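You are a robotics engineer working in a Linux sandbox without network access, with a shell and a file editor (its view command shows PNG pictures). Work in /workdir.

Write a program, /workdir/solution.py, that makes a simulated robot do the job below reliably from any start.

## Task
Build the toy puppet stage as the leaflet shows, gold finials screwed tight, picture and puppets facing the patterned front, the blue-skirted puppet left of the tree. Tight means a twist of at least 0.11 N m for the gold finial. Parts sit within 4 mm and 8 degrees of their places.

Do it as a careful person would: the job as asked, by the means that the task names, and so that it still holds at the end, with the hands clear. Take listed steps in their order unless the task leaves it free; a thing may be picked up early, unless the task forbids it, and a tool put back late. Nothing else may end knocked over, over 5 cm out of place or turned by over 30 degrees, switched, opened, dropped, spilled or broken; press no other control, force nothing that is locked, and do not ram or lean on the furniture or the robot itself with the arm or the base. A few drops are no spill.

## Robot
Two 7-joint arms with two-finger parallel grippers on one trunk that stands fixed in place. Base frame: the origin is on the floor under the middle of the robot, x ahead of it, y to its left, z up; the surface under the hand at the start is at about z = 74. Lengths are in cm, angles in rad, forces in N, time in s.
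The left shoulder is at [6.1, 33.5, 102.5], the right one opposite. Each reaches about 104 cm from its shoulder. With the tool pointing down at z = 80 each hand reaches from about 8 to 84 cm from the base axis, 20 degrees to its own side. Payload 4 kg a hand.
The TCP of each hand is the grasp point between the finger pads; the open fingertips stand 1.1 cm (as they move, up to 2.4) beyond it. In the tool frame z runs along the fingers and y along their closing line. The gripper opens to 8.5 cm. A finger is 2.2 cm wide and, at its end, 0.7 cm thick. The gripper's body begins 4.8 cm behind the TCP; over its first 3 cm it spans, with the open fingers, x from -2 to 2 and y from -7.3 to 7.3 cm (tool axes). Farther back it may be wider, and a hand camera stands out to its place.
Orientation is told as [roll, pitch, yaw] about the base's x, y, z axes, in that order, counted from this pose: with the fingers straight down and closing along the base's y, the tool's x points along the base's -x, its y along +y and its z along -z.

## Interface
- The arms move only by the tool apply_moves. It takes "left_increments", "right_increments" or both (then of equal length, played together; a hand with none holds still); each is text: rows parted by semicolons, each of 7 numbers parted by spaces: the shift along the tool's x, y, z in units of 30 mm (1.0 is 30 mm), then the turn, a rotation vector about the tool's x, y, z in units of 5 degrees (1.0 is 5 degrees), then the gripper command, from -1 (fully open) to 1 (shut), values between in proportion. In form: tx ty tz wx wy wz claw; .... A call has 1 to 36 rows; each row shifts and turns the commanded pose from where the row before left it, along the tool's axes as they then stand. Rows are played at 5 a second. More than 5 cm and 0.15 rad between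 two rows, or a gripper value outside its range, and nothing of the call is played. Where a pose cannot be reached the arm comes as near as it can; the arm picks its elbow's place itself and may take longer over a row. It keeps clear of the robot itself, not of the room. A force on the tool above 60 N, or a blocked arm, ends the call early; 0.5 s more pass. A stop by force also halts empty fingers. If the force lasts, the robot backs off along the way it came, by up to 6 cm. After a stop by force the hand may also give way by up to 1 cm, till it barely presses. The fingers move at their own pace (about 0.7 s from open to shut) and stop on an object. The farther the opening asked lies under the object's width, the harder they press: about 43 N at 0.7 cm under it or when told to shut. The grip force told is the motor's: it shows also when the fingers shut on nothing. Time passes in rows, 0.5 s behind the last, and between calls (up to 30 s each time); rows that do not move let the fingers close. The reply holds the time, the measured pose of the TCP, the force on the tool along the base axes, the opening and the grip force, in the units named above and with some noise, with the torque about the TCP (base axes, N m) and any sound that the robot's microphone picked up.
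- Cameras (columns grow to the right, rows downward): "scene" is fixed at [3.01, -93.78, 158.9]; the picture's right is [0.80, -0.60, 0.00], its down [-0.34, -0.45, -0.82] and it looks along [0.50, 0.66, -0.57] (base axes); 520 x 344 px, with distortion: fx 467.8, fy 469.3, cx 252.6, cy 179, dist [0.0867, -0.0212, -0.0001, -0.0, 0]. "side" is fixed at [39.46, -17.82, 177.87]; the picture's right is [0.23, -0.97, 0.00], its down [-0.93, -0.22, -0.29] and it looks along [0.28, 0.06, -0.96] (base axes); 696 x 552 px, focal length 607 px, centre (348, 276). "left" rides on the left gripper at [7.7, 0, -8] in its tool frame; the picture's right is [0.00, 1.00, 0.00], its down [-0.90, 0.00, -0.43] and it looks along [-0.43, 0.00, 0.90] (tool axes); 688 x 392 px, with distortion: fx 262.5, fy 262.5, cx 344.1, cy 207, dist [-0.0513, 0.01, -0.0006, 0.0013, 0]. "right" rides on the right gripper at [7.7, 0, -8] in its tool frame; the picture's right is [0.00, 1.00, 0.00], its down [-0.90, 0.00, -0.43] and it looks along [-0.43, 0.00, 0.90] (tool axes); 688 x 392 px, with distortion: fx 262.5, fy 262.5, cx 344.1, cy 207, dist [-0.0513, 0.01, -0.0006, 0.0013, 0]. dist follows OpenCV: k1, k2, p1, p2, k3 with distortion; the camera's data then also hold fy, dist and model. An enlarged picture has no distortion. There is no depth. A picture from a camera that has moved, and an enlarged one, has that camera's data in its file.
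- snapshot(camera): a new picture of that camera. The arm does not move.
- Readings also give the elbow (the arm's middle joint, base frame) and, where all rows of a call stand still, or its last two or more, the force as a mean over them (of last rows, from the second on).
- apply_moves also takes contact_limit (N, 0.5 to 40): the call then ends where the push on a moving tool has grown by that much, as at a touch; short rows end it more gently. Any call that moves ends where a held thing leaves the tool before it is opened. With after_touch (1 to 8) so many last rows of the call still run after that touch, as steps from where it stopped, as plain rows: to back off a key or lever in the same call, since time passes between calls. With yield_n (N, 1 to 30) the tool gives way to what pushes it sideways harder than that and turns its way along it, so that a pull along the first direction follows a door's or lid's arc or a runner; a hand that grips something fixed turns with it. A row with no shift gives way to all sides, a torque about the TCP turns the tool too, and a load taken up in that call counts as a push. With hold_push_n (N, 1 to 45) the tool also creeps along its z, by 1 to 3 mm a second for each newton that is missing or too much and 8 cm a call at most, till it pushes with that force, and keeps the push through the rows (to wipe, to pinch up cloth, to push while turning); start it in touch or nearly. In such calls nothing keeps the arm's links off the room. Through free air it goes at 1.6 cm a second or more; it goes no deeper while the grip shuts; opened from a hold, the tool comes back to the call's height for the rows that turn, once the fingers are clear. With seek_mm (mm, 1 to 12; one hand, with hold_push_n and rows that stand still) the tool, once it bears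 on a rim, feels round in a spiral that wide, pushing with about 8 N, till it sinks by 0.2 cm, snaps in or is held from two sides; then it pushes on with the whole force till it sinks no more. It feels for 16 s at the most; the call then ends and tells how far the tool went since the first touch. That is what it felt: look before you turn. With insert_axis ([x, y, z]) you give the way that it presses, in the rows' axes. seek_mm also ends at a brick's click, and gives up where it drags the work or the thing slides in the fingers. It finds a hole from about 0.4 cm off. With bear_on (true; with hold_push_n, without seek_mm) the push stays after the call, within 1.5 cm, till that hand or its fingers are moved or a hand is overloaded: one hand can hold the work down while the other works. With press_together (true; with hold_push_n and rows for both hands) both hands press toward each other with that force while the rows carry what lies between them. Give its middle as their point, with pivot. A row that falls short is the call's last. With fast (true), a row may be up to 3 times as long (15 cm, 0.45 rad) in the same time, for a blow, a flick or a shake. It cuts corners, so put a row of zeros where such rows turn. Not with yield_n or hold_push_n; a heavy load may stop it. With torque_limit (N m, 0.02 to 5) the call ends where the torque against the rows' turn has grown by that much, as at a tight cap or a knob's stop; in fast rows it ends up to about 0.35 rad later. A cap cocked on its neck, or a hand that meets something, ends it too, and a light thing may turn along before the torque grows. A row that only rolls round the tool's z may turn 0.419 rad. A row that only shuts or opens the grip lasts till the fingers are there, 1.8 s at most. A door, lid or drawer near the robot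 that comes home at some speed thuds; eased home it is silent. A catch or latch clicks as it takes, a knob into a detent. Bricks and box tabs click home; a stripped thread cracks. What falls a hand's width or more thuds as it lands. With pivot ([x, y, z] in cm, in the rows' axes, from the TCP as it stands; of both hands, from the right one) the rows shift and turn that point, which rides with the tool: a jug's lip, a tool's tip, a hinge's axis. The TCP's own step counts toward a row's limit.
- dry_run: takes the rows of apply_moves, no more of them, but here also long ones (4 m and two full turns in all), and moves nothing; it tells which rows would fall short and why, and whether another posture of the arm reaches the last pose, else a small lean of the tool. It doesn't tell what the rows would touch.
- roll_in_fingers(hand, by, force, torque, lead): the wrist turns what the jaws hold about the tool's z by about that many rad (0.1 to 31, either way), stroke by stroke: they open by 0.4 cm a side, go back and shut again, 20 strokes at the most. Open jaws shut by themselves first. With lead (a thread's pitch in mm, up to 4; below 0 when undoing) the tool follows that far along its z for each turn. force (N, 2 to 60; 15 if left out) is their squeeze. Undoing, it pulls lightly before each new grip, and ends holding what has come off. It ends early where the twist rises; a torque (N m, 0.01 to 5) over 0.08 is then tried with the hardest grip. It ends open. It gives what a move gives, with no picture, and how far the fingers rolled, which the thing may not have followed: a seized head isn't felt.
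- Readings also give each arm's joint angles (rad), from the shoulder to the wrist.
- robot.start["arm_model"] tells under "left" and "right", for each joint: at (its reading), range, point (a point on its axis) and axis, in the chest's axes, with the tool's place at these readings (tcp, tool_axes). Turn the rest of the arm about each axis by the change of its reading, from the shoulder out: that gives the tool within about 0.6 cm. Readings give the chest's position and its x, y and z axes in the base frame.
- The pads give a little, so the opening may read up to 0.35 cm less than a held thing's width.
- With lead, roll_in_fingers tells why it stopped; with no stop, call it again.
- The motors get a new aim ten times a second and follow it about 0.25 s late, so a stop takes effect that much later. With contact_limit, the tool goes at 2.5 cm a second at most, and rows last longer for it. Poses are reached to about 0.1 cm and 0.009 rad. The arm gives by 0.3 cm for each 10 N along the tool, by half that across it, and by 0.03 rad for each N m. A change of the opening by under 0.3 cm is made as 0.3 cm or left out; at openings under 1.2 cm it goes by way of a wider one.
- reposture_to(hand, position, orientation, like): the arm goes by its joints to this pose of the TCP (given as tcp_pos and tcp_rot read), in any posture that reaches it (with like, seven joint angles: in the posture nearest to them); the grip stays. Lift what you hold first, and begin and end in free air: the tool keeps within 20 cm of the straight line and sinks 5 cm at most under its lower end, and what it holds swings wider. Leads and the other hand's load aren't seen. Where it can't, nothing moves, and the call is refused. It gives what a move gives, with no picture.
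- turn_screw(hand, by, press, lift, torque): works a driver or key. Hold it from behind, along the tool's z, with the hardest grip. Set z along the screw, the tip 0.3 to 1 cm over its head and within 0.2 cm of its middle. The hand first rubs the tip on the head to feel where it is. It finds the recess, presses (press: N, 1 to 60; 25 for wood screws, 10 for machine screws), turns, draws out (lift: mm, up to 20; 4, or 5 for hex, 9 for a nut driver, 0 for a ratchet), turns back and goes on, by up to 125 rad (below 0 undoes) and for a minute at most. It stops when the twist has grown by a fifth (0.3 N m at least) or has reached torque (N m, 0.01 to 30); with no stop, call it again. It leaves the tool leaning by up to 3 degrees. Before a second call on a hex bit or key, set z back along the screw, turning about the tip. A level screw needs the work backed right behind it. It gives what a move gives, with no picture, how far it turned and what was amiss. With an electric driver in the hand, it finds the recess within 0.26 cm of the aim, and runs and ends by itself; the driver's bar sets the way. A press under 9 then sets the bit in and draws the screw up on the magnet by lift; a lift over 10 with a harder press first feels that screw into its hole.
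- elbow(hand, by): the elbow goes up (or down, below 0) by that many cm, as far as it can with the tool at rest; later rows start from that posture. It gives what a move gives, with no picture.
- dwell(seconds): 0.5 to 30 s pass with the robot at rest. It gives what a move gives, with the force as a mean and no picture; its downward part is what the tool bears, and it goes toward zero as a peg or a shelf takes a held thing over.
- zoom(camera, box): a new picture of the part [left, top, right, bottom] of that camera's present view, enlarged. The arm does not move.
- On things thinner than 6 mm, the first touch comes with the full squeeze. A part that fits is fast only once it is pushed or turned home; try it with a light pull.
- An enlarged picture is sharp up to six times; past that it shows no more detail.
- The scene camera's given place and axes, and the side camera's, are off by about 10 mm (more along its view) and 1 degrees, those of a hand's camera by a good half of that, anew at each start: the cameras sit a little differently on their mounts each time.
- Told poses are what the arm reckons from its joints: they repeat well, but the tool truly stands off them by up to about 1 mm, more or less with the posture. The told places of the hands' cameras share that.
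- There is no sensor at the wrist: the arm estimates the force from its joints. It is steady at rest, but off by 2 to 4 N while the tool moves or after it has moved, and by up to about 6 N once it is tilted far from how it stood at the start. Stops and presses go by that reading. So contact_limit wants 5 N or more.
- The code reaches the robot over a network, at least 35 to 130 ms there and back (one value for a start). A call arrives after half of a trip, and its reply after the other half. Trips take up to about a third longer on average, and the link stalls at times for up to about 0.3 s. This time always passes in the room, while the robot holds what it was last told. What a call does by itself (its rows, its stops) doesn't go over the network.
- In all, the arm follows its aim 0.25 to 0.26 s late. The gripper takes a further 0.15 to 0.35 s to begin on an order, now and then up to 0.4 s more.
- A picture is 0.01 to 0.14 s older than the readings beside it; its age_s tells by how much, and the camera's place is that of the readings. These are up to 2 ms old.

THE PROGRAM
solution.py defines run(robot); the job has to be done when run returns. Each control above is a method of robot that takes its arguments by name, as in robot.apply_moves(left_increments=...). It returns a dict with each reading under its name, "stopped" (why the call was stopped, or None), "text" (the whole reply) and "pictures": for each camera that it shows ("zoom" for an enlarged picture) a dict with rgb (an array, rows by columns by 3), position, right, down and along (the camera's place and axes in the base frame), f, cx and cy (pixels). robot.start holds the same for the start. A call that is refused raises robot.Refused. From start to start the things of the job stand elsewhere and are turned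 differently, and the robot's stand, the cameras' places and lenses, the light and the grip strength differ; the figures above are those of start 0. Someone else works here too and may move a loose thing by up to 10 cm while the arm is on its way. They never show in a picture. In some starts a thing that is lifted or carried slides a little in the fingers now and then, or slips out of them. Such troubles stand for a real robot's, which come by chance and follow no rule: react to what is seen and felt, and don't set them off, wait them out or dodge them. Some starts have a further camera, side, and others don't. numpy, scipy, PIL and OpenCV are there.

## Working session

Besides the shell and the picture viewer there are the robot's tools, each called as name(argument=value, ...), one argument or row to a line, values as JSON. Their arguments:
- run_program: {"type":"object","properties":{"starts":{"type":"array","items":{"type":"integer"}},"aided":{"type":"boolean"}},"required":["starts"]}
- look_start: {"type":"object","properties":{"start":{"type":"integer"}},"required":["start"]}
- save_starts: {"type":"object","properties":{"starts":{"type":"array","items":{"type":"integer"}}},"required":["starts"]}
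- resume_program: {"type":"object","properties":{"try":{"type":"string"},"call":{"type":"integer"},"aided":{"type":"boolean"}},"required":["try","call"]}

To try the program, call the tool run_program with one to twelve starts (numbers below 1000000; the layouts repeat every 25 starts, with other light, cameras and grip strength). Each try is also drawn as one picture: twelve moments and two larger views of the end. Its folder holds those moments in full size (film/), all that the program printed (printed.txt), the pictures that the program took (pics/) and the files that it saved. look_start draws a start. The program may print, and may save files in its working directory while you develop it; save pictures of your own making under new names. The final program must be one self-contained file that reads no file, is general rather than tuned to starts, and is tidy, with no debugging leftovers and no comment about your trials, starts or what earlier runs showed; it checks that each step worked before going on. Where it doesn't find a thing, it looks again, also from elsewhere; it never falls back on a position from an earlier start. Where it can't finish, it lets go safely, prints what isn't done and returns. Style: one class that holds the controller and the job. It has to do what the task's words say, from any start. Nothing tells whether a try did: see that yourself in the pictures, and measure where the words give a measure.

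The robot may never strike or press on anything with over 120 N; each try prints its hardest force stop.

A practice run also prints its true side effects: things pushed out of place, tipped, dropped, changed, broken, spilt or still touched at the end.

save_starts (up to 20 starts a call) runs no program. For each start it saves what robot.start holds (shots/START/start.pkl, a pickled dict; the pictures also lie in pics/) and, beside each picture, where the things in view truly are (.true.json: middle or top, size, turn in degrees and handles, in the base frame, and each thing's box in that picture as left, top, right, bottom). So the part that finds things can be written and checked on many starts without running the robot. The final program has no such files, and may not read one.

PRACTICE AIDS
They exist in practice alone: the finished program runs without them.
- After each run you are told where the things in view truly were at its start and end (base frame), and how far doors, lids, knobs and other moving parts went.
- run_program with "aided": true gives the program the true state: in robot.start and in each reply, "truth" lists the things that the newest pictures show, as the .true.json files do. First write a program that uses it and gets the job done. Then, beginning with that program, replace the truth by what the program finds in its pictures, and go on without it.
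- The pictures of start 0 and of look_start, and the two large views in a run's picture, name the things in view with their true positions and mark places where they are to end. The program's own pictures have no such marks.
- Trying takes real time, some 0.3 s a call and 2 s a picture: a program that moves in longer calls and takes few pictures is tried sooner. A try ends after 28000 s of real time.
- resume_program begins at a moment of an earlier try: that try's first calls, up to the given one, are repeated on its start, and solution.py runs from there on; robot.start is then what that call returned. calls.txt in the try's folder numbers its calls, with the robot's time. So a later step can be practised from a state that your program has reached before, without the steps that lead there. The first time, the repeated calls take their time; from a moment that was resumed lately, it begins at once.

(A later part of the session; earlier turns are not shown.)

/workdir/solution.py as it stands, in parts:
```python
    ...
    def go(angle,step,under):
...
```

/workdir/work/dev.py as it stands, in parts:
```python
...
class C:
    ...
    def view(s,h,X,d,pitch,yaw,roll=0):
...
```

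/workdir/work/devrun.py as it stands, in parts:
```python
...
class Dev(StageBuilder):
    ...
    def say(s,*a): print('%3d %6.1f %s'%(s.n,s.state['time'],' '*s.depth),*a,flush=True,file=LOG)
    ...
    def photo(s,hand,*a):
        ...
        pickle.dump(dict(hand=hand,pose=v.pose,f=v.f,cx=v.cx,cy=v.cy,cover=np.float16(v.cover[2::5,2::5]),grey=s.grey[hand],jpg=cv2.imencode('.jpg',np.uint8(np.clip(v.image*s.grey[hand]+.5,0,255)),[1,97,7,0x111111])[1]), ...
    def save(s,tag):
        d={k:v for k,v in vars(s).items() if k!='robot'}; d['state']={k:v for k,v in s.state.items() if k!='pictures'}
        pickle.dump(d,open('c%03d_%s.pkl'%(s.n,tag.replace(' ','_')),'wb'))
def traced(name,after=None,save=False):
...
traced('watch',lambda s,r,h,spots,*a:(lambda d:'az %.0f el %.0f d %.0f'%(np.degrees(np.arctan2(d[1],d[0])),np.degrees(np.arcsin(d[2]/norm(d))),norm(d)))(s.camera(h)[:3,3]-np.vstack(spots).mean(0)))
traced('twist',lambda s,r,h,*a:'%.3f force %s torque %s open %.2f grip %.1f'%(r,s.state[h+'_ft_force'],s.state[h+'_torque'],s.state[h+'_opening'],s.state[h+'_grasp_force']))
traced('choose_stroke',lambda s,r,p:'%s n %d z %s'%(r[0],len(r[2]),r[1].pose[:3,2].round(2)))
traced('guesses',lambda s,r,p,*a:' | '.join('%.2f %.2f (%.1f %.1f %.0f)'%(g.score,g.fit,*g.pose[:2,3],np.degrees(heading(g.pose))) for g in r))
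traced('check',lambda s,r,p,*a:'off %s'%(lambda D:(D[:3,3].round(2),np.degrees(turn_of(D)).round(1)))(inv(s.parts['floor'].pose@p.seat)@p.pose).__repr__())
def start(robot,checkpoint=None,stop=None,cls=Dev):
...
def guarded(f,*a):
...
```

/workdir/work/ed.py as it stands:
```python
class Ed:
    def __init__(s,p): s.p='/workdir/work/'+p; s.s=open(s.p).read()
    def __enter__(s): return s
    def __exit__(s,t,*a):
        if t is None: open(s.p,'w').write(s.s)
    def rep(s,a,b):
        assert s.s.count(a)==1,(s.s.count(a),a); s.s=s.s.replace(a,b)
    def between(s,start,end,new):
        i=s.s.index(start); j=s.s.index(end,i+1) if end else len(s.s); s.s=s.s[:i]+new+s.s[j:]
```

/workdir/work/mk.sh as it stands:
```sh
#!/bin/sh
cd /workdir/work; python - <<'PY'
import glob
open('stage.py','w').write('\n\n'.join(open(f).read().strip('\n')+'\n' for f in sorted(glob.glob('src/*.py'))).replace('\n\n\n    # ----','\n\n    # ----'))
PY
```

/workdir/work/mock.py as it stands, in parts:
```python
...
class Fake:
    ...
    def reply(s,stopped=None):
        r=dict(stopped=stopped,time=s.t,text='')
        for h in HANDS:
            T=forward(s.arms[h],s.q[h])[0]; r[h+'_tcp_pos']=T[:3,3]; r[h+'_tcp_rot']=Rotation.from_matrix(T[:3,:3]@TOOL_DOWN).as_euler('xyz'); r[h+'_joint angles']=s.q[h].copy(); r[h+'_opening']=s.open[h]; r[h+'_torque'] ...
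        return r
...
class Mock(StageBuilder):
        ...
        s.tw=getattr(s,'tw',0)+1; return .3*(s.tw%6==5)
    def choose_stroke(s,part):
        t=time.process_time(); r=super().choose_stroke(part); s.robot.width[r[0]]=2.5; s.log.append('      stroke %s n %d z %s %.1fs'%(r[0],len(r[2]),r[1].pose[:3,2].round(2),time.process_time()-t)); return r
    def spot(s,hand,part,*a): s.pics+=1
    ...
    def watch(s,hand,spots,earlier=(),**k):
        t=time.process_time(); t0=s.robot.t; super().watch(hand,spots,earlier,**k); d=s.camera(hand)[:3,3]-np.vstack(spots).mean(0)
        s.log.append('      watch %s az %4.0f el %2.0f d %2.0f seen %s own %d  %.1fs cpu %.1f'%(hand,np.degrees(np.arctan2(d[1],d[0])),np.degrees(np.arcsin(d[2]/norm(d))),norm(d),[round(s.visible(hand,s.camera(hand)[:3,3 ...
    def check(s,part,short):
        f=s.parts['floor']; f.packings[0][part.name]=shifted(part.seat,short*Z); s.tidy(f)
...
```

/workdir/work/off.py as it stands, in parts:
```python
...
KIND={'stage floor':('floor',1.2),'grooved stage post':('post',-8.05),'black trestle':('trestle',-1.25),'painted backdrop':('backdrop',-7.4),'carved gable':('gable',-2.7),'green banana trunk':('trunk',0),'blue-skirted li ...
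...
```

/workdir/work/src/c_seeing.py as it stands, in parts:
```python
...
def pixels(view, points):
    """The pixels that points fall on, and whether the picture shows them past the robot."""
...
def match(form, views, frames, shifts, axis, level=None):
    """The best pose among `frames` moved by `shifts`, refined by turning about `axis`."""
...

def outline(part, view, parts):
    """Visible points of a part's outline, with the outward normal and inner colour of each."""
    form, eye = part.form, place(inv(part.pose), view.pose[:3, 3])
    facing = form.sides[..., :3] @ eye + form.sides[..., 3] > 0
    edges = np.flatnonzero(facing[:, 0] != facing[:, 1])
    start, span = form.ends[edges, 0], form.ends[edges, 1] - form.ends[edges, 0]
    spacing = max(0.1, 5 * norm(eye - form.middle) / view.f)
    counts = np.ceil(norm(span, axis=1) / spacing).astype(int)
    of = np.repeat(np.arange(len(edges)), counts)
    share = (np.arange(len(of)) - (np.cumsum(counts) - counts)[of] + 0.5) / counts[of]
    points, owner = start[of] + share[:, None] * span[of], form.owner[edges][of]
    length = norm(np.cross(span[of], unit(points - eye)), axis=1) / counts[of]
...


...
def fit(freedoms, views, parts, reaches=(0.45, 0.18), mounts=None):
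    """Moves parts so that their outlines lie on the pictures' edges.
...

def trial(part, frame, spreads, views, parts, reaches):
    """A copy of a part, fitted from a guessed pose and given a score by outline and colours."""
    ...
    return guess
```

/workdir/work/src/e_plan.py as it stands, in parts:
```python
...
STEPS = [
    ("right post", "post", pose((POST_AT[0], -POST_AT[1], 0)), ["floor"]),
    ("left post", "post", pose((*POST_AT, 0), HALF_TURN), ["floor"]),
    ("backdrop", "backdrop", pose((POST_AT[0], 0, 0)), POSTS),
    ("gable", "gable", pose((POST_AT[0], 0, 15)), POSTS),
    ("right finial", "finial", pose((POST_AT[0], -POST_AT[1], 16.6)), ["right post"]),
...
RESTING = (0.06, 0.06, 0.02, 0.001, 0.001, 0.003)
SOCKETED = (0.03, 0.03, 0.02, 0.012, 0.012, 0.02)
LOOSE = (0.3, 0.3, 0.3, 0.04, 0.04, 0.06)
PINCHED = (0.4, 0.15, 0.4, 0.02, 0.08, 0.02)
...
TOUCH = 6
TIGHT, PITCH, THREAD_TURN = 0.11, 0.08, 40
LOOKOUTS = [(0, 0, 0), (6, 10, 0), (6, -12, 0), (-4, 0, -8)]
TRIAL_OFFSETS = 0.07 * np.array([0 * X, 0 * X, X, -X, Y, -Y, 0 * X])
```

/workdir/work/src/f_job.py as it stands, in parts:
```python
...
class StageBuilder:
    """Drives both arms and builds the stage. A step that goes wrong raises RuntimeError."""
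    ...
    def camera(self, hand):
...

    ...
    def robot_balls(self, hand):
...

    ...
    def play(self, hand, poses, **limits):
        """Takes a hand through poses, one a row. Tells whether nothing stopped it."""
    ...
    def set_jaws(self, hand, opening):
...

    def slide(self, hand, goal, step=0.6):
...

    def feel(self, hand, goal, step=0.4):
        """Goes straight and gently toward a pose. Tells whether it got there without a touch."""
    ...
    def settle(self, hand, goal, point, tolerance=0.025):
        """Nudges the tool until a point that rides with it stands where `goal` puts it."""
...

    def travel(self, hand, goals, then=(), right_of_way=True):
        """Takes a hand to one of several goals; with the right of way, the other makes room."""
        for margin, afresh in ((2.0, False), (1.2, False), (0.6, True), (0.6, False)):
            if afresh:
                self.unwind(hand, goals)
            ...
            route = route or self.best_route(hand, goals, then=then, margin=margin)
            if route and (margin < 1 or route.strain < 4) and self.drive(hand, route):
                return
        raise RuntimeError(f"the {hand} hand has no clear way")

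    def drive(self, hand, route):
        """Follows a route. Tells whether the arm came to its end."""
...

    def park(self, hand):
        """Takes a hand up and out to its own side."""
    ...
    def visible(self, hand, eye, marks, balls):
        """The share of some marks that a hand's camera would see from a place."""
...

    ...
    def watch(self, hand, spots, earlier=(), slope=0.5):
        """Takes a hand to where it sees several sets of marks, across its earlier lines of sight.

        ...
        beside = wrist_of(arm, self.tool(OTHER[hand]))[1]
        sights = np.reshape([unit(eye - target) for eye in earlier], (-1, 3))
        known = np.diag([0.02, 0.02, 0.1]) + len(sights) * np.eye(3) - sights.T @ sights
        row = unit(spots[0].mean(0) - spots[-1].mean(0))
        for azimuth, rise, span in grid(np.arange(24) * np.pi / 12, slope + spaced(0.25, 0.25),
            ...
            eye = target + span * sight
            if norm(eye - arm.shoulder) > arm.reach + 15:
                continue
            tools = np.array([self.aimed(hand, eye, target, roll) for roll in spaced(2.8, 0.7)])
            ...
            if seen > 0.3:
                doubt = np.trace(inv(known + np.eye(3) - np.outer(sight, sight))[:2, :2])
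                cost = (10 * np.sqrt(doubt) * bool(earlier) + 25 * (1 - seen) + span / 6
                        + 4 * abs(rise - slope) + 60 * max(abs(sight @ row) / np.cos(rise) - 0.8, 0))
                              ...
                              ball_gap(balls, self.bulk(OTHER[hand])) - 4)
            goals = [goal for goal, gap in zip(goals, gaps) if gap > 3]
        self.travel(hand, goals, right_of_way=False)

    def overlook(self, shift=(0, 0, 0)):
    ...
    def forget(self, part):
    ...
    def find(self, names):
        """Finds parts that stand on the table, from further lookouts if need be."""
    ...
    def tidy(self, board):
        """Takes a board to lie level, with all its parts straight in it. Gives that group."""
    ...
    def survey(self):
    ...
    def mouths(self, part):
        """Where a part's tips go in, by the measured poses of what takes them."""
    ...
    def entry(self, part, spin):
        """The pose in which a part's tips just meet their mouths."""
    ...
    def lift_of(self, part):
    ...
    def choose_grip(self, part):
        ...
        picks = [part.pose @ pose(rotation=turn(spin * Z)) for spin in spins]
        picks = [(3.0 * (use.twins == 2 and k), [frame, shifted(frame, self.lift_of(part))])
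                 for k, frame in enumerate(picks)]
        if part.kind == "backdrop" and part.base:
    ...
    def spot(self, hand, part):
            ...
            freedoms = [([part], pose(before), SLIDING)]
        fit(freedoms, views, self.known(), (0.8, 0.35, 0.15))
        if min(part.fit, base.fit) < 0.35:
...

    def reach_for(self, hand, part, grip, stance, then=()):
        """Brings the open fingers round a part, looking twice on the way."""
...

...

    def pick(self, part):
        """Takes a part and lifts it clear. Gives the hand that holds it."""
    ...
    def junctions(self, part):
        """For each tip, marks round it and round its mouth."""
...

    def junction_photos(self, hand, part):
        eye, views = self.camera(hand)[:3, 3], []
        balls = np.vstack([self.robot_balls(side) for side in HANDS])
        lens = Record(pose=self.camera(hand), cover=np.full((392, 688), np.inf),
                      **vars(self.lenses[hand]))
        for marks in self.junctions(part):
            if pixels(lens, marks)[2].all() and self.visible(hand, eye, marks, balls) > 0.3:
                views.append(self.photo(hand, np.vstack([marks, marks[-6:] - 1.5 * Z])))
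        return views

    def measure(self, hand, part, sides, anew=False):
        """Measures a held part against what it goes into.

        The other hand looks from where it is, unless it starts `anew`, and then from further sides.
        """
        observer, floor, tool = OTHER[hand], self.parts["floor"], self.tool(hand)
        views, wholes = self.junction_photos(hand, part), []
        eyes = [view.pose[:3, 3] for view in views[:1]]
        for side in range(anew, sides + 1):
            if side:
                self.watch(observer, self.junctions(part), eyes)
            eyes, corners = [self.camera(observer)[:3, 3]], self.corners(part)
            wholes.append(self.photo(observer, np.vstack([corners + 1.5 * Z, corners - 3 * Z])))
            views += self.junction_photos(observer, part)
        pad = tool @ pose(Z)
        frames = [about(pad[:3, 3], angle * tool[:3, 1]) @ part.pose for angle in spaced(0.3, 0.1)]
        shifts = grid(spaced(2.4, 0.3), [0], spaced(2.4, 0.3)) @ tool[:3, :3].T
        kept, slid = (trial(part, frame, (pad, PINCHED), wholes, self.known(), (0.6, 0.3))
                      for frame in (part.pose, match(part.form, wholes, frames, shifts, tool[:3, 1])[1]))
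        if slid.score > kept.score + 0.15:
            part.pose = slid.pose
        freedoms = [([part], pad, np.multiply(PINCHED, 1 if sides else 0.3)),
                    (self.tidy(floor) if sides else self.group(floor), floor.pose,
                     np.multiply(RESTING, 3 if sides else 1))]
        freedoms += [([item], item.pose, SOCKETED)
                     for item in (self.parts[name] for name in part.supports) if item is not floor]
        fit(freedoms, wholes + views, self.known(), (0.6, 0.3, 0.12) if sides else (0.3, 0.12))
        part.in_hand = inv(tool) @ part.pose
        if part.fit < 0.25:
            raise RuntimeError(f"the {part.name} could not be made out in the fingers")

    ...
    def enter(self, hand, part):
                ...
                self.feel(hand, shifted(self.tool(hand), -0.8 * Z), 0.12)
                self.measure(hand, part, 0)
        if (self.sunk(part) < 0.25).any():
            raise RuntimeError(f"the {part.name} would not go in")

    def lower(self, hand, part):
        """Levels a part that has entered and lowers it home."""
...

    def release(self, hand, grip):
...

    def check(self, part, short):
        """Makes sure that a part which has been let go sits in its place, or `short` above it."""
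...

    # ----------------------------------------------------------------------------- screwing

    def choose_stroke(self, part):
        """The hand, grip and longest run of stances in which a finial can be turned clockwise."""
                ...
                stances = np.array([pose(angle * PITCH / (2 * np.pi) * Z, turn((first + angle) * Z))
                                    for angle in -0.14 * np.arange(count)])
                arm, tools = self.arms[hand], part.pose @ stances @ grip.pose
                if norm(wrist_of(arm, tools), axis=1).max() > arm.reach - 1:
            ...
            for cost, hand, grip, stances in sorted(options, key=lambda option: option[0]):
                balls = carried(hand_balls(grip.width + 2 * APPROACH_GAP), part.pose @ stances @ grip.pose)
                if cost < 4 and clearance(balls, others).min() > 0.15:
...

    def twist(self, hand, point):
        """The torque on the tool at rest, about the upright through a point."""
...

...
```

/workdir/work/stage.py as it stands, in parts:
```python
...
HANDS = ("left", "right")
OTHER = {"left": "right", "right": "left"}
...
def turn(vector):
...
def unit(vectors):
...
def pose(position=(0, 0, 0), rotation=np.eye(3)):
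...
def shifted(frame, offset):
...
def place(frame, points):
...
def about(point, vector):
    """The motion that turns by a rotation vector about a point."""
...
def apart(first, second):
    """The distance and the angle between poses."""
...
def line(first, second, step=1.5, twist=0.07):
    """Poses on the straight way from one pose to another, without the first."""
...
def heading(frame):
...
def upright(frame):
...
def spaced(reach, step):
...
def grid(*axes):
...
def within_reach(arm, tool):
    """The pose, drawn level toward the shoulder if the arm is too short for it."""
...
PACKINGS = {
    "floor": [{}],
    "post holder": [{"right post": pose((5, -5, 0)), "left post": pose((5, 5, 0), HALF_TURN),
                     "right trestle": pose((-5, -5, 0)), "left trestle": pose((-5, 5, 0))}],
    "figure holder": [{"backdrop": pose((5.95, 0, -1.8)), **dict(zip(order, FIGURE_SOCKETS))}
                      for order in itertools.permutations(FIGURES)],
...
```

```bash
cd /workdir/work && cp -r src src_025 && cat > t.py <<'EOF'
from ed import Ed
with Ed('src/c_seeing.py') as e:
    e.rep('''def outline(part, view, parts):''','''def doubt(sights):
    """How unsure a point's place over the table is, when it is seen along some lines."""
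    sights = np.reshape(sights, (-1, 3))
    known = np.diag([0.02, 0.02, 0.1]) + len(sights) * np.eye(3) - sights.T @ sights
    return np.sqrt(np.trace(inv(known)[:2, :2]))


def outline(part, view, parts):''')
with Ed('src/f_job.py') as e:
    e.rep('''        sights = np.reshape([unit(eye - target) for eye in earlier], (-1, 3))
        known = np.diag([0.02, 0.02, 0.1]) + len(sights) * np.eye(3) - sights.T @ sights
''','')
    e.rep('''                doubt = np.trace(inv(known + np.eye(3) - np.outer(sight, sight))[:2, :2])
                cost = (10 * np.sqrt(doubt) * bool(earlier) + 25''','''                cost = (10 * doubt([*earlier, sight]) * bool(earlier) + 25''')
    e.rep('''        picks = [(3.0 * (use.twins == 2 and k), [frame, shifted(frame, self.lift_of(part))])
                 for k, frame in enumerate(picks)]''','''        picks = [(3.0 * (use.twins == 2 and frame[0, 0] < 0),
                  [frame, shifted(frame, self.lift_of(part))]) for frame in picks]''')
    e.between('''        fit(freedoms, views, self.known(), (0.8, 0.35, 0.15))''','''    def reach_for''','''        fit(freedoms, views, self.known(), (1.0, 0.4, 0.15))
        if borne_out(self.group(base)) < 0.35 or borne_out([part]) < 0.25:
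            self.forget(base)
            raise RuntimeError(f"the {part.name} is not where it was")
        if norm(place(part.pose, part.form.middle) - before) > 1.5:
            raise RuntimeError(f"the {part.name} was moved")

''')
    e.between('''    def junction_photos''','''    def lower(self''','''    def junction_photos(self, hand, part):
        eye, views = self.camera(hand)[:3, 3], []
        balls = np.vstack([self.robot_balls(side) for side in HANDS])
        lens = Record(pose=self.camera(hand), cover=np.full((392, 688), np.inf),
                      **vars(self.lenses[hand]))
        for k, marks in enumerate(self.junctions(part)):
            if (norm(eye - marks[0]) < 62 and pixels(lens, marks)[2].all()
                    and self.visible(hand, eye, marks, balls) > 0.3):
                views.append(self.photo(hand, np.vstack([marks, marks[-6:] - 1.5 * Z])))
                views[-1].junction, views[-1].sight = k, unit(eye - marks.mean(0))
        return views

    def sightings(self, hand, part, moves):
        """Pictures of a whole part, and close ones of where it goes in.

        The other hand makes up to so many moves, until each junction was seen from two sides.
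        """
        observer, corners = OTHER[hand], self.corners(part)
        corners = np.vstack([corners + 1.5 * Z, corners - 3 * Z])
        wholes, details = [self.photo(hand, corners)], self.junction_photos(hand, part)
        for move in range(moves + 1):
            more = self.junction_photos(observer, part)
            if more or move == moves:
                wholes.append(self.photo(observer, corners))
            details += more
            sights = max(([view.sight for view in details if view.junction == k]
                          for k in range(len(part.use.tips))), key=doubt)
            if move == moves or len(wholes) > 1 and doubt(sights) < CROSSED:
                return wholes, details
            self.watch(observer, self.junctions(part), sights)

    def stage_freedoms(self, part, afresh):
        """How the stage may have shifted, and within it the parts that take another."""
        floor = self.parts["floor"]
        group = [item for item in (self.tidy(floor) if afresh else self.group(floor))
                 if item is not part]
        return [(group, floor.pose, np.multiply(RESTING, 3 if afresh else 1))] + [
            ([item], item.pose, SOCKETED) for item in group[:-1] if item.name in part.supports]

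    def measure(self, hand, part, moves=0):
        """Measures a held part against what it goes into."""
        wholes, details = self.sightings(hand, part, moves)
        tool = self.tool(hand)
        pad = tool @ pose(Z)
        frames = [about(pad[:3, 3], angle * tool[:3, 1]) @ part.pose for angle in spaced(0.3, 0.1)]
        shifts = grid(spaced(2.4, 0.3), [0], spaced(2.4, 0.3)) @ tool[:3, :3].T
        kept, slid = (trial(part, frame, (pad, PINCHED), wholes, self.known(), (0.6, 0.3))
                      for frame in (part.pose, match(part.form, wholes, frames, shifts, tool[:3, 1])[1]))
        if slid.score > kept.score + 0.15:
            part.pose = slid.pose
        freedoms = self.stage_freedoms(part, moves)
        fit([([part], pad, np.multiply(PINCHED, 1 if moves else 0.3)), *freedoms], wholes + details,
            self.known(), (0.6, 0.3, 0.12) if moves else (0.3, 0.12))
        part.in_hand = inv(tool) @ part.pose
        if part.fit < 0.25:
            raise RuntimeError(f"the {part.name} could not be made out in the fingers")
        if borne_out(freedoms[0][0]) < 0.3:
            raise RuntimeError("the stage is not where it was")

    def sunk(self, part):
        """How far each tip stands under its mouth; far below zero if it is beside it."""
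        offsets = self.mouths(part) - place(part.pose, part.use.tips)
        return np.where(norm(offsets[:, :2], axis=1) < 0.5, offsets[:, 2], -np.inf)

    def poise(self, hand, part, k, offset):
        """Holds one tip of a part just over its mouth. Of two tips, the first leads."""
        tips, goal = part.use.tips, self.entry(part, part.spin)
        if len(tips) == 2:
            goal = goal @ pose(rotation=turn(-LEAD / np.ptp(tips[:, 1]) * X))
        point = self.mouths(part)[k] + offset
        goal = shifted(goal, point - place(goal, tips[k])) @ inv(part.in_hand)
        rise = (point - place(part.pose, tips[k]))[2]
        if rise > 0.15:
            self.slide(hand, within_reach(self.arms[hand], shifted(self.tool(hand), rise * Z)), 0.3)
        if apart(self.tool(hand), goal)[0] > 1.5:
            hover = self.parts["floor"].pose[:3, :3] @ part.use.hover
            self.slide(hand, shifted(goal, hover - offset), 0.5)
            self.feel(hand, goal)
        return goal, point

    def enter(self, hand, part):
        """Brings each tip of a held part into its mouth, one after the other."""
        for k in range(len(part.use.tips)):
            for offset in TRIAL_OFFSETS:
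                if self.sunk(part)[k] > 0.25:
                    break
                self.slide(hand, self.poise(hand, part, k, 0.4 * Z)[0], 0.3)
                self.measure(hand, part, 3)
                offset = self.parts["floor"].pose[:3, :3] @ offset
                self.settle(hand, *self.poise(hand, part, k, 0.3 * Z + offset))
                self.feel(hand, shifted(self.tool(hand), -0.8 * Z), 0.12)
                self.measure(hand, part)
            if self.sunk(part)[k] < 0.25:
                raise RuntimeError(f"the {part.name} would not go in")

''')
    e.rep('''            self.measure(hand, part, 0)
            if self.sunk(part).min()''','''            self.measure(hand, part)
            if self.sunk(part).min()''')
    e.between('''    def check(self''','''    # ----------------------------------------------------------------------------- screwing''','''    def check(self, hand, part, short):
        """Makes sure that a part which has been let go sits in its place, or `short` above it."""
        floor = self.parts["floor"]
        for moves in (0, 3):
            wholes, details = self.sightings(hand, part, moves)
            fit([([part], part.pose, LOOSE), *self.stage_freedoms(part, moves)], wholes + details,
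                self.known())
            seat = floor.pose @ part.seat
            if part.use.twins > 2:
                part.pose = part.pose @ pose(rotation=turn(-heading(inv(seat) @ part.pose) * Z))
            if (part.fit > 0.25 and apart(part.pose, seat)[1] < 0.12
                    and self.sunk(part).min() > part.use.depth - short - 0.25):
                part.base, floor.packings[0][part.name] = "floor", shifted(part.seat, short * Z)
                return
        raise RuntimeError(f"the {part.name} does not sit in its place")

''')
    e.between('''    def twist(self''',None,'''    def stroke(self, hand, part, squeeze, tools):
        """Grips a finial, turns it through some poses and lets go. Gives the twist that it bore.

        The torque's reading is off after any move, so the reading with open fingers is taken away.
        """
        def twist():
            lever = (self.tool(hand)[:3, 3] - part.pose[:3, 3]) / 100
            return (self.state[hand + "_torque"] + np.cross(lever, self.state[hand + "_ft_force"]))[2]

        width = part.use.grips[0].width
        self.set_jaws(hand, width - squeeze)
        if self.state[hand + "_opening"] < width - 0.25:
            raise RuntimeError(f"the {part.name} is not between the fingers")
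        self.play(hand, tools)
        wound = twist()
        self.set_jaws(hand, width + 1.0)
        return wound - twist()

    def screw(self, part):
        """Turns a finial down its stud in a light grip, which slips before it can strip the thread.
        Where it resists, a little turn in a firm grip tells how tight it is."""
        low = pose(-part.use.short * Z)
        hand, grip, stances = self.choose_stroke(part, upright(part.pose) @ low)
        self.reach_for(hand, part, grip, low @ stances[0], part.pose @ low @ stances @ grip.pose)
        tools = list(upright(part.pose) @ low @ stances @ grip.pose)
        creep = line(*tools[-2:], twist=0.025)
        for _ in range(int(1.6 * THREAD_TURN / (STROKE_STEP * (len(tools) - 1))) + 3):
            twist = self.stroke(hand, part, LIGHT, tools[1:-1] + creep)
            self.play(hand, tools[-2::-1])
            if twist > 0.45 * TIGHT:
                twist = self.stroke(hand, part, FIRM, line(*tools[:2], twist=0.018)[:-2])
                if twist > 1.35 * TIGHT:
                    self.release(hand, grip)
                    part.pose = upright(part.pose) @ low
                    return self.check(hand, part, 0)
        raise RuntimeError(f"the {part.name} does not get tight")

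    # ------------------------------------------------------------------------------ the job

    def install(self, part):
        if part.base != "floor":
            hand = next((side for side in HANDS if self.held[side] is part), None) or self.pick(part)
            self.travel(hand, [(0, self.hover(part, part.spin) @ inv(part.in_hand))])
            self.measure(hand, part, 3)
            self.enter(hand, part)
            self.lower(hand, part)
            self.release(hand, part.grip)
            self.check(hand, part, part.use.short)
        if part.use.short:
            self.screw(part)
        part.done = True

    def build(self):
        if self.parts["floor"].pose is None:
            self.survey()
        for name, *_ in STEPS:
            if not self.parts[name].done:
                self.install(self.parts[name])
        for hand in HANDS:
            self.park(hand)


def run(robot):
    StageBuilder(robot).build()
''')
    e.rep('''    def choose_stroke(self, part):''','''    def choose_stroke(self, part, frame):''')
    e.rep("for angle in -0.14 * np.arange(count)","for angle in -STROKE_STEP * np.arange(count)")
    e.rep("arm, tools = self.arms[hand], part.pose @ stances @ grip.pose","arm, tools = self.arms[hand], frame @ stances @ grip.pose")
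    e.rep("APPROACH_GAP), part.pose @ stances @ grip.pose)","APPROACH_GAP), frame @ stances @ grip.pose)")
with Ed('src/c_seeing.py') as e:
    e.rep('''def trial(part''','''def borne_out(parts):
    """The share of some fitted parts' outlines that was found; middling if little was in view."""
    return (sum(part.fit * part.seen for part in parts) + 1.5) / (sum(part.seen for part in parts) + 3)


def trial(part''')
with Ed('src/e_plan.py') as e:
    e.rep('''TIGHT, PITCH, THREAD_TURN = 0.11, 0.08, 40
''','''CROSSED = 1.9
LEAD = 1.0
TIGHT, PITCH, THREAD_TURN = 0.11, 0.08, 40
STROKE_STEP, LIGHT, FIRM = 0.14, 0.4, 0.75
''')
with Ed('devrun.py') as e:
    e.between("traced('twist'","traced('choose_stroke'","traced('stroke',lambda s,r,h,*a:'%.3f force %s torque %s'%(r,s.state[h+'_ft_force'],s.state[h+'_torque']))\n")
    e.rep("traced('choose_stroke',lambda s,r,p:","traced('choose_stroke',lambda s,r,p,*a:")
    e.rep("traced('check',lambda s,r,p,*a:'off %s'%","traced('check',lambda s,r,h,p,*a:'sunk %s'%s.sunk(p).round(2)+'off %s'%")
with Ed('mock.py') as e:
    e.between("    def twist(","    def choose_stroke","    def stroke(s,*a):\n        super().stroke(*a); s.tw=getattr(s,'tw',0)+1; return .3*(s.tw%5 in(3,4))\n")
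    e.rep("def choose_stroke(s,part):","def choose_stroke(s,part,f):"); e.rep("super().choose_stroke(part)","super().choose_stroke(part,f)")
    e.rep("def check(s,part,short):","def check(s,hand,part,short):")
    e.rep("r[h+'_torque']=[0,0,0]","r[h+'_torque']=r[h+'_ft_force']=np.zeros(3)")
EOF
python t.py && sh mk.sh && grep -n "def group" -A4 src/f_job.py && export OMP_NUM_THREADS=1 OPENBLAS_NUM_THREADS=1 && python mock.py "[0]" v
```

```text
53:    def group(self, base):
54-        """A board and the parts that stand in it."""
55-        return [part for part in self.known() if base.name in (part.name, part.base)]
56-
57-    def load_balls(self, hand):
right post    left  cost  0.0 at [-0.5  0.  10. ] z [ 0.71 -0.   -0.71] cam [-0.7  0.  -0.7]  0.0s
left post     left  cost  0.0 at [ 0.5  0.  10. ] z [ 0.71 -0.   -0.71] cam [ 0.7 -0.   0.7]  0.0s
      watch right az -135 el 29 d 40 seen [0.83] own 0  2.7s cpu 0.3
      watch right az  -75 el 43 d 30 seen [0.78] own 1  4.3s cpu 0.2
      watch right az -135 el 29 d 40 seen [0.78] own 1  3.5s cpu 1.1
backdrop      right cost  4.4 at [ 0.   1.2 12.6] z [ 0.    0.5  -0.87] cam [0.  0.9 0.5]  0.1s
      watch left az -180 el 14 d 30 seen [0.83, 0.83] own 0  4.4s cpu 0.6
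      watch left az -165 el 29 d 30 seen [0.56, 0.78] own 1  1.8s cpu 0.3
      watch left az -165 el 29 d 30 seen [0.56, 0.78] own 2  1.0s cpu 0.3
      watch left az  120 el 29 d 30 seen [0.89, 0.78] own 1  3.8s cpu 0.4
      watch left az  180 el 14 d 30 seen [1.0, 1.0] own 1  2.6s cpu 0.4
gable         right cost  1.9 at [ 0.  -0.3  4.6] z [ 0.    0.34 -0.94] cam [0.  0.9 0.3]  0.0s
      watch left az  165 el 29 d 30 seen [0.83, 0.83] own 0  4.4s cpu 0.5
      watch left az -165 el 14 d 30 seen [0.83, 0.83] own 1  3.8s cpu 0.3
      watch left az  150 el 29 d 30 seen [0.83, 0.83] own 2  2.4s cpu 0.4
      watch left az  180 el 14 d 30 seen [0.78, 0.83] own 1  4.4s cpu 0.3
      watch left az -165 el 14 d 30 seen [0.78, 0.83] own 2  2.0s cpu 0.2
      watch left az -165 el 14 d 30 seen [0.78, 0.83] own 3  1.0s cpu 0.2
      watch left az  150 el 29 d 30 seen [0.67, 0.67] own 1  2.4s cpu 0.4
      watch left az  150 el 29 d 30 seen [0.67, 0.67] own 2  1.0s cpu 0.2
right finial  right cost  2.9 at [-0.4  0.   3. ] z [ 0.    0.26 -0.97] cam [-0.  -1.  -0.3]  0.4s
      watch left az   75 el 43 d 30 seen [0.78] own 1  3.8s cpu 0.2
      stroke right n 31 z [ 0.  0. -1.] 0.2s
left finial   left  cost  3.9 at [0.9 0.  3. ] z [ 0.25 -0.43 -0.87] cam [ 0.4 -0.8  0.5]  1.0s
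      watch right az  -90 el 29 d 30 seen [0.78] own 1  5.2s cpu 0.4
      stroke left n 16 z [ 0.5   0.   -0.87] 0.3s
right trestle left  cost  3.6 at [-0.6  0.   3.3] z [ 0.5  -0.   -0.87] cam [-0.9  0.  -0.5]  0.1s
left trestle  left  cost  3.2 at [-0.3  0.   3.3] z [ 0.26 -0.   -0.97] cam [-1.   0.  -0.3]  0.0s
      watch right az  -90 el 29 d 40 seen [0.83] own 1  2.9s cpu 0.2
      watch right az -135 el 14 d 40 seen [0.78] own 1  4.7s cpu 0.2
trunk         right cost  4.3 at [0.  0.  1.4] z [ 0.  0. -1.] cam [-0.  1.  0.]  0.3s
      watch left az  165 el 43 d 40 seen [0.72, 0.72] own 0  3.5s cpu 0.5
      watch left az  165 el 14 d 30 seen [0.72, 0.67] own 1  2.5s cpu 0.3
      watch left az -180 el 43 d 30 seen [0.67, 0.72] own 2  4.3s cpu 0.3
      watch left az  150 el 29 d 30 seen [0.61, 0.61] own 1  5.5s cpu 0.7
      watch left az  150 el 29 d 30 seen [0.61, 0.61] own 2  1.1s cpu 0.2
      watch left az  150 el 29 d 30 seen [0.61, 0.61] own 3  1.1s cpu 0.3
      watch left az -180 el 43 d 40 seen [0.44, 0.67] own 1  4.5s cpu 0.2
      watch left az  150 el 29 d 40 seen [0.67, 0.5] own 2  4.5s cpu 0.4
      watch left az  150 el 29 d 40 seen [0.67, 0.5] own 3  1.1s cpu 0.2
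tree          right cost  0.6 at [0.  0.  6.2] z [ 0.  0. -1.] cam [0. 1. 0.]  0.0s
blue puppet   right cost  0.0 at [0.  0.  7.8] z [ 0.  0. -1.] cam [ 1. -0.  0.]  0.0s
      watch left az   90 el 29 d 40 seen [0.89] own 1  2.9s cpu 2.4
red puppet    right cost  0.0 at [0.  0.  7.8] z [ 0.  0. -1.] cam [ 1. -0.  0.]  0.0s
      watch left az  150 el 29 d 30 seen [0.89] own 1  2.9s cpu 0.4
0 sim 740 s, calls 305 pics 312 cpu 21 strain 2.6 elbows 6 reps 0 12  
```

```bash
cd /workdir/work && cat > t.py <<'EOF'
from ed import Ed
with Ed('src/f_job.py') as e:
    e.rep("for item in group[:-1] if item.name in part.supports]","for item in group\n            if item.name in part.supports and item is not floor]")
    e.rep('''            if norm(eye - arm.shoulder) > arm.reach + 15:
''','''            if norm(eye - arm.shoulder) > arm.reach + 15 or any(sight @ old > 0.93 for old in earlier):
''')
    e.rep('''            goals = [goal for goal, gap in zip(goals, gaps) if gap > 3]
        self.travel(hand, goals, right_of_way=False)
''','''            goals = [goal for goal, gap in zip(goals, gaps) if gap > 3]
        return bool(goals) and self.travel(hand, goals, right_of_way=False, needed=not earlier)
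''')
    e.rep('''    def travel(self, hand, goals, then=(), right_of_way=True):
        """Takes a hand to one of several goals; with the right of way, the other makes room."""
        for margin, afresh in ((2.0, False), (1.2, False), (0.6, True), (0.6, False)):
''','''    def travel(self, hand, goals, then=(), right_of_way=True, needed=True):
        """Takes a hand to one of several goals; with the right of way, the other makes room."""
        for margin, afresh in ((2.0, False), (1.2, False), (0.6, True), (0.6, False)):
            if afresh and not needed:
                return False
''')
    e.rep('''self.drive(hand, route):
                return
        raise RuntimeError(f"the {hand} hand has no clear way")''','''self.drive(hand, route):
                return True
        raise RuntimeError(f"the {hand} hand has no clear way")''')
    e.rep('''            if more or move == moves:
''','''            if more or not moves:
''')
    e.rep('''            if move == moves or len(wholes) > 1 and doubt(sights) < CROSSED:
                return wholes, details
            self.watch(observer, self.junctions(part), sights)
''','''            if (move == moves or len(wholes) > 1 and doubt(sights) < CROSSED
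                    or not self.watch(observer, self.junctions(part), sights)):
                return wholes, details
''')
with Ed('src/e_plan.py') as e: e.rep("CROSSED = 1.9","CROSSED = 2.2")
with Ed('mock.py') as e:
    e.rep("super().watch(hand,spots,earlier,**k);","ok=super().watch(hand,spots,earlier,**k);")
    e.rep("len(earlier),s.robot.t-t0,time.process_time()-t))","len(earlier),s.robot.t-t0,time.process_time()-t)+' %s doubt %.1f'%(ok,doubt([*earlier,unit(d)]))); return ok")
EOF
python t.py && sh mk.sh && export OMP_NUM_THREADS=1 OPENBLAS_NUM_THREADS=1 && python mock.py "[0,5]" v
```

```text
right post    left  cost  0.0 at [-0.5  0.  10. ] z [ 0.71 -0.   -0.71] cam [-0.7  0.  -0.7]  0.0s
left post     left  cost  0.0 at [ 0.5  0.  10. ] z [ 0.71 -0.   -0.71] cam [ 0.7 -0.   0.7]  0.0s
      watch right az -135 el 29 d 40 seen [0.83] own 0  2.7s cpu 0.3 True doubt 4.7
      watch right az  -75 el 43 d 30 seen [0.78] own 1  4.3s cpu 0.2 True doubt 1.5
      watch right az -135 el 29 d 40 seen [0.78] own 1  3.5s cpu 1.0 True doubt 1.5
backdrop      right cost  4.4 at [ 0.   1.2 12.6] z [ 0.    0.5  -0.87] cam [0.  0.9 0.5]  0.1s
      watch left az -180 el 14 d 30 seen [0.83, 0.83] own 0  4.4s cpu 0.5 True doubt 6.3
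      watch left az -165 el 29 d 30 seen [0.56, 0.78] own 1  1.8s cpu 0.2 True doubt 2.0
      watch left az -165 el 29 d 30 seen [0.56, 0.78] own 2  1.0s cpu 0.2 True doubt 1.9
      watch left az  120 el 29 d 30 seen [0.89, 0.78] own 1  3.8s cpu 0.3 True doubt 1.8
      watch left az  180 el 14 d 30 seen [1.0, 1.0] own 1  2.6s cpu 0.3 True doubt 1.4
gable         right cost  1.9 at [ 0.  -0.3  4.6] z [ 0.    0.34 -0.94] cam [0.  0.9 0.3]  0.0s
      watch left az  165 el 29 d 30 seen [0.83, 0.83] own 0  4.4s cpu 0.5 True doubt 4.7
      watch left az -165 el 14 d 30 seen [0.83, 0.83] own 1  3.8s cpu 0.2 True doubt 1.7
      watch left az  150 el 29 d 30 seen [0.83, 0.83] own 2  2.4s cpu 0.3 True doubt 1.4
      watch left az  180 el 14 d 30 seen [0.78, 0.83] own 1  4.4s cpu 0.2 True doubt 1.7
      watch left az -165 el 14 d 30 seen [0.78, 0.83] own 2  2.0s cpu 0.1 True doubt 1.4
      watch left az  150 el 29 d 30 seen [0.67, 0.67] own 1  2.4s cpu 0.3 True doubt 1.5
right finial  right cost  2.9 at [-0.4  0.   3. ] z [ 0.    0.26 -0.97] cam [-0.  -1.  -0.3]  0.4s
      watch left az   75 el 43 d 30 seen [0.78] own 1  3.8s cpu 0.2 True doubt 1.2
      stroke right n 31 z [ 0.  0. -1.] 0.2s
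left finial   left  cost  3.9 at [0.9 0.  3. ] z [ 0.25 -0.43 -0.87] cam [ 0.4 -0.8  0.5]  0.8s
      watch right az  -90 el 29 d 30 seen [0.78] own 1  5.2s cpu 0.3 True doubt 1.3
      stroke left n 16 z [ 0.5   0.   -0.87] 0.3s
right trestle left  cost  3.6 at [-0.6  0.   3.3] z [ 0.5  -0.   -0.87] cam [-0.9  0.  -0.5]  0.1s
left trestle  left  cost  3.2 at [-0.3  0.   3.3] z [ 0.26 -0.   -0.97] cam [-1.   0.  -0.3]  0.0s
      watch right az  -90 el 29 d 40 seen [0.83] own 1  2.9s cpu 0.2 True doubt 1.3
      watch right az -135 el 14 d 40 seen [0.78] own 1  4.7s cpu 0.2 True doubt 1.8
trunk         right cost  4.3 at [0.  0.  1.4] z [ 0.  0. -1.] cam [-0.  1.  0.]  0.3s
      watch left az  165 el 43 d 40 seen [0.72, 0.72] own 0  3.5s cpu 0.5 True doubt 3.4
      watch left az  165 el 14 d 30 seen [0.72, 0.67] own 1  2.5s cpu 0.2 True doubt 2.3
      watch left az -180 el 43 d 30 seen [0.67, 0.72] own 2  4.3s cpu 0.2 True doubt 1.6
      watch left az  150 el 29 d 30 seen [0.61, 0.61] own 1  5.5s cpu 0.7 True doubt 1.7
      watch left az  165 el 14 d 30 seen [0.67, 0.67] own 2  4.9s cpu 0.2 True doubt 1.8
      watch left az  180 el 43 d 40 seen [0.44, 0.67] own 1  8.9s cpu 0.4 True doubt 1.9
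      watch left az  150 el 29 d 40 seen [0.67, 0.5] own 2  4.5s cpu 0.3 True doubt 1.6
tree          right cost  0.6 at [0.  0.  6.2] z [ 0.  0. -1.] cam [0. 1. 0.]  0.0s
blue puppet   right cost  0.0 at [0.  0.  7.8] z [ 0.  0. -1.] cam [ 1. -0.  0.]  0.0s
      watch left az   90 el 29 d 40 seen [0.89] own 1  2.9s cpu 2.5 True doubt 1.5
red puppet    right cost  0.0 at [0.  0.  7.8] z [ 0.  0. -1.] cam [ 1. -0.  0.]  0.0s
      watch left az  150 el 29 d 30 seen [0.89] own 1  2.9s cpu 0.3 True doubt 1.5
0 sim 744 s, calls 302 pics 300 cpu 18 strain 2.6 elbows 6 reps 0 12  
right post    left  cost  0.0 at [-0.5  0.  10. ] z [ 0.71 -0.   -0.71] cam [-0.7  0.  -0.7]  0.0s
left post     left  cost  0.0 at [ 0.5  0.  10. ] z [ 0.71 -0.   -0.71] cam [ 0.7 -0.   0.7]  0.0s
      watch right az -135 el 29 d 40 seen [0.83] own 0  2.7s cpu 0.2 True doubt 4.7
      watch right az  -75 el 43 d 30 seen [0.78] own 1  4.3s cpu 0.1 True doubt 1.5
      watch right az -135 el 29 d 40 seen [0.78] own 1  3.5s cpu 1.1 True doubt 1.5
backdrop      right cost  2.4 at [ 0.   0.6 13.7] z [ 0.    0.5  -0.87] cam [0.  0.9 0.5]  0.1s
      watch left az  180 el 14 d 30 seen [0.83, 0.83] own 0  4.0s cpu 0.5 True doubt 6.3
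      watch left az -165 el 29 d 30 seen [0.56, 0.78] own 1  3.8s cpu 0.2 True doubt 2.0
      watch left az -165 el 29 d 30 seen [0.56, 0.78] own 2  1.0s cpu 0.2 True doubt 1.9
      watch left az  120 el 29 d 30 seen [0.89, 0.78] own 1  4.4s cpu 0.4 True doubt 1.8
      watch left az  165 el 29 d 30 seen [1.0, 1.0] own 1  2.6s cpu 0.4 True doubt 1.6
      watch left az  180 el 14 d 30 seen [1.0, 1.0] own 2  3.0s cpu 0.2 True doubt 1.3
gable         right cost  1.9 at [ 0.  -0.3  4.6] z [ 0.    0.34 -0.94] cam [0.  0.9 0.3]  0.0s
      watch left az  165 el 29 d 30 seen [0.83, 0.83] own 0  4.4s cpu 0.5 True doubt 4.7
      watch left az -165 el 14 d 30 seen [0.83, 0.83] own 1  5.8s cpu 0.2 True doubt 1.7
      watch left az  135 el 14 d 30 seen [0.83, 0.83] own 2  2.8s cpu 0.4 True doubt 1.2
      watch left az -165 el 14 d 30 seen [0.78, 0.83] own 1  2.8s cpu 0.2 True doubt 1.4
      watch left az  150 el 29 d 30 seen [0.67, 0.67] own 1  2.4s cpu 0.4 True doubt 1.5
right finial  right cost  2.2 at [0.  0.  2.9] z [ 0.  0. -1.] cam [-0. -1.  0.]  0.4s
      watch left az   90 el 29 d 30 seen [0.78] own 1  3.8s cpu 0.2 True doubt 1.3
      stroke right n 31 z [ 0.  0. -1.] 0.2s
left finial   left  cost  3.9 at [0.9 0.  3. ] z [ 0.25 -0.43 -0.87] cam [ 0.4 -0.8  0.5]  1.0s
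      watch right az  -90 el 29 d 30 seen [0.78] own 1  5.2s cpu 0.4 True doubt 1.3
      stroke left n 16 z [ 0.5   0.   -0.87] 0.3s
right trestle left  cost  3.6 at [-0.6  0.   3.3] z [ 0.5  -0.   -0.87] cam [-0.9  0.  -0.5]  0.1s
left trestle  left  cost  3.0 at [0.  0.  3.1] z [ 0.  0. -1.] cam [-1.  0.  0.]  0.0s
      watch right az -135 el 14 d 30 seen [0.83] own 1  5.7s cpu 0.2 True doubt 1.9
      watch right az  -90 el 14 d 40 seen [0.89] own 1  4.7s cpu 0.2 True doubt 1.9
trunk         right cost  4.3 at [0.  0.  1.4] z [ 0.  0. -1.] cam [-0.  1.  0.]  0.3s
      watch left az  165 el 14 d 30 seen [0.72, 0.67] own 0  3.7s cpu 0.4 True doubt 6.3
      watch left az  165 el 43 d 40 seen [0.72, 0.72] own 1  2.5s cpu 0.4 True doubt 2.1
      watch left az  180 el 43 d 30 seen [0.67, 0.72] own 2  7.9s cpu 0.3 True doubt 1.6
      watch left az  150 el 29 d 30 seen [0.61, 0.61] own 1  5.7s cpu 0.3 True doubt 1.7
      watch left az  150 el 29 d 30 seen [0.61, 0.61] own 2  0.0s cpu 0.1 False doubt 2.2
      watch left az  180 el 43 d 40 seen [0.44, 0.67] own 1  3.1s cpu 0.2 True doubt 1.7
      watch left az  135 el 14 d 30 seen [0.67, 0.39] own 2  3.3s cpu 0.2 True doubt 1.4
tree          right cost  0.6 at [0.  0.  6.2] z [ 0.  0. -1.] cam [0. 1. 0.]  0.0s
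blue puppet   right cost  0.0 at [0.  0.  7.8] z [ 0.  0. -1.] cam [ 1. -0.  0.]  0.0s
      watch left az   90 el 29 d 30 seen [0.89] own 1  5.3s cpu 0.3 True doubt 1.2
      watch left az  150 el 29 d 30 seen [0.89] own 1  6.1s cpu 0.3 True doubt 1.6
red puppet    right cost  0.0 at [0.  0.  7.8] z [ 0.  0. -1.] cam [ 1. -0.  0.]  0.0s
      watch left az  180 el 29 d 30 seen [0.83] own 1  4.5s cpu 0.2 True doubt 1.8
5 sim 746 s, calls 300 pics 297 cpu 16 strain 2.5 elbows 10 reps 0 12  
```

```bash
cd /workdir/work && cat > t.py <<'EOF'
from ed import Ed
with Ed('src/f_job.py') as e:
    e.between('''    def build(self):''','''def run(robot)''','''    def retreat(self, hand):
        """Draws a hand back from its work: an empty one along its fingers, a full one upward."""
        part, tool = self.held[hand], self.tool(hand)
        if part:
            rise = self.entry(part, part.spin)[2, 3] + 3 - part.pose[2, 3]
            self.slide(hand, within_reach(self.arms[hand], shifted(tool, max(rise, 0) * Z)))
        elif tool[2, 3] < self.table + 28:
            self.feel(hand, within_reach(self.arms[hand], tool @ pose(-8 * Z)))

    def recover(self, part):
        for hand in HANDS:
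            self.retreat(hand)
        if part.pose is None:
            holders = [name for name in PACKINGS if part.name in self.parts[name].packings[0]]
            self.find(holders or [part.name])

    def build(self):
        if self.parts["floor"].pose is None:
            self.survey()
        for name, *_ in STEPS:
            for attempt in range(3):
                try:
                    if not self.parts[name].done:
                        self.install(self.parts[name])
                except RuntimeError as trouble:
                    self.trouble(trouble)
                    if attempt == 2:
                        raise
                    self.recover(self.parts[name])
        for hand in HANDS:
            self.park(hand)

    def trouble(self, trouble):
        print(trouble)


''')
with Ed('devrun.py') as e:
    e.rep('''            extra=[''','''            if r.get('truth') and control=='zoom':
                kinds=[p.kind for p in s.held.values() if p]; vars(s).setdefault('places',{}); first=s.n<50
                for t in s.truth:
                    old=s.places.setdefault(t['name'],[])
                    if KIND.get(t['name'],[0])[0] not in kinds and all(norm(np.subtract(t['centre'],c))>.45 for c in old):
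                        old.append(t['centre'])
                        if not first: s.say('TRUTH',t['name'],t['centre'],t['yaw'],t['tilt'])
            extra=[''')
    e.rep("    def save(s,tag):","    def trouble(s,e): s.say('TROUBLE',e,'<'.join(f.name for f in traceback.extract_tb(e.__traceback__)[::-1] if f.name!='g')); print(s.n,e)\n    def save(s,tag):")
EOF
python t.py && sh mk.sh && cat > ../solution.py <<'EOF'
import sys
sys.path.insert(0,'/workdir/work')
from devrun import *
def run(robot):
    b=start(robot); guarded(b.build)
EOF
```

```text
(no output)
```

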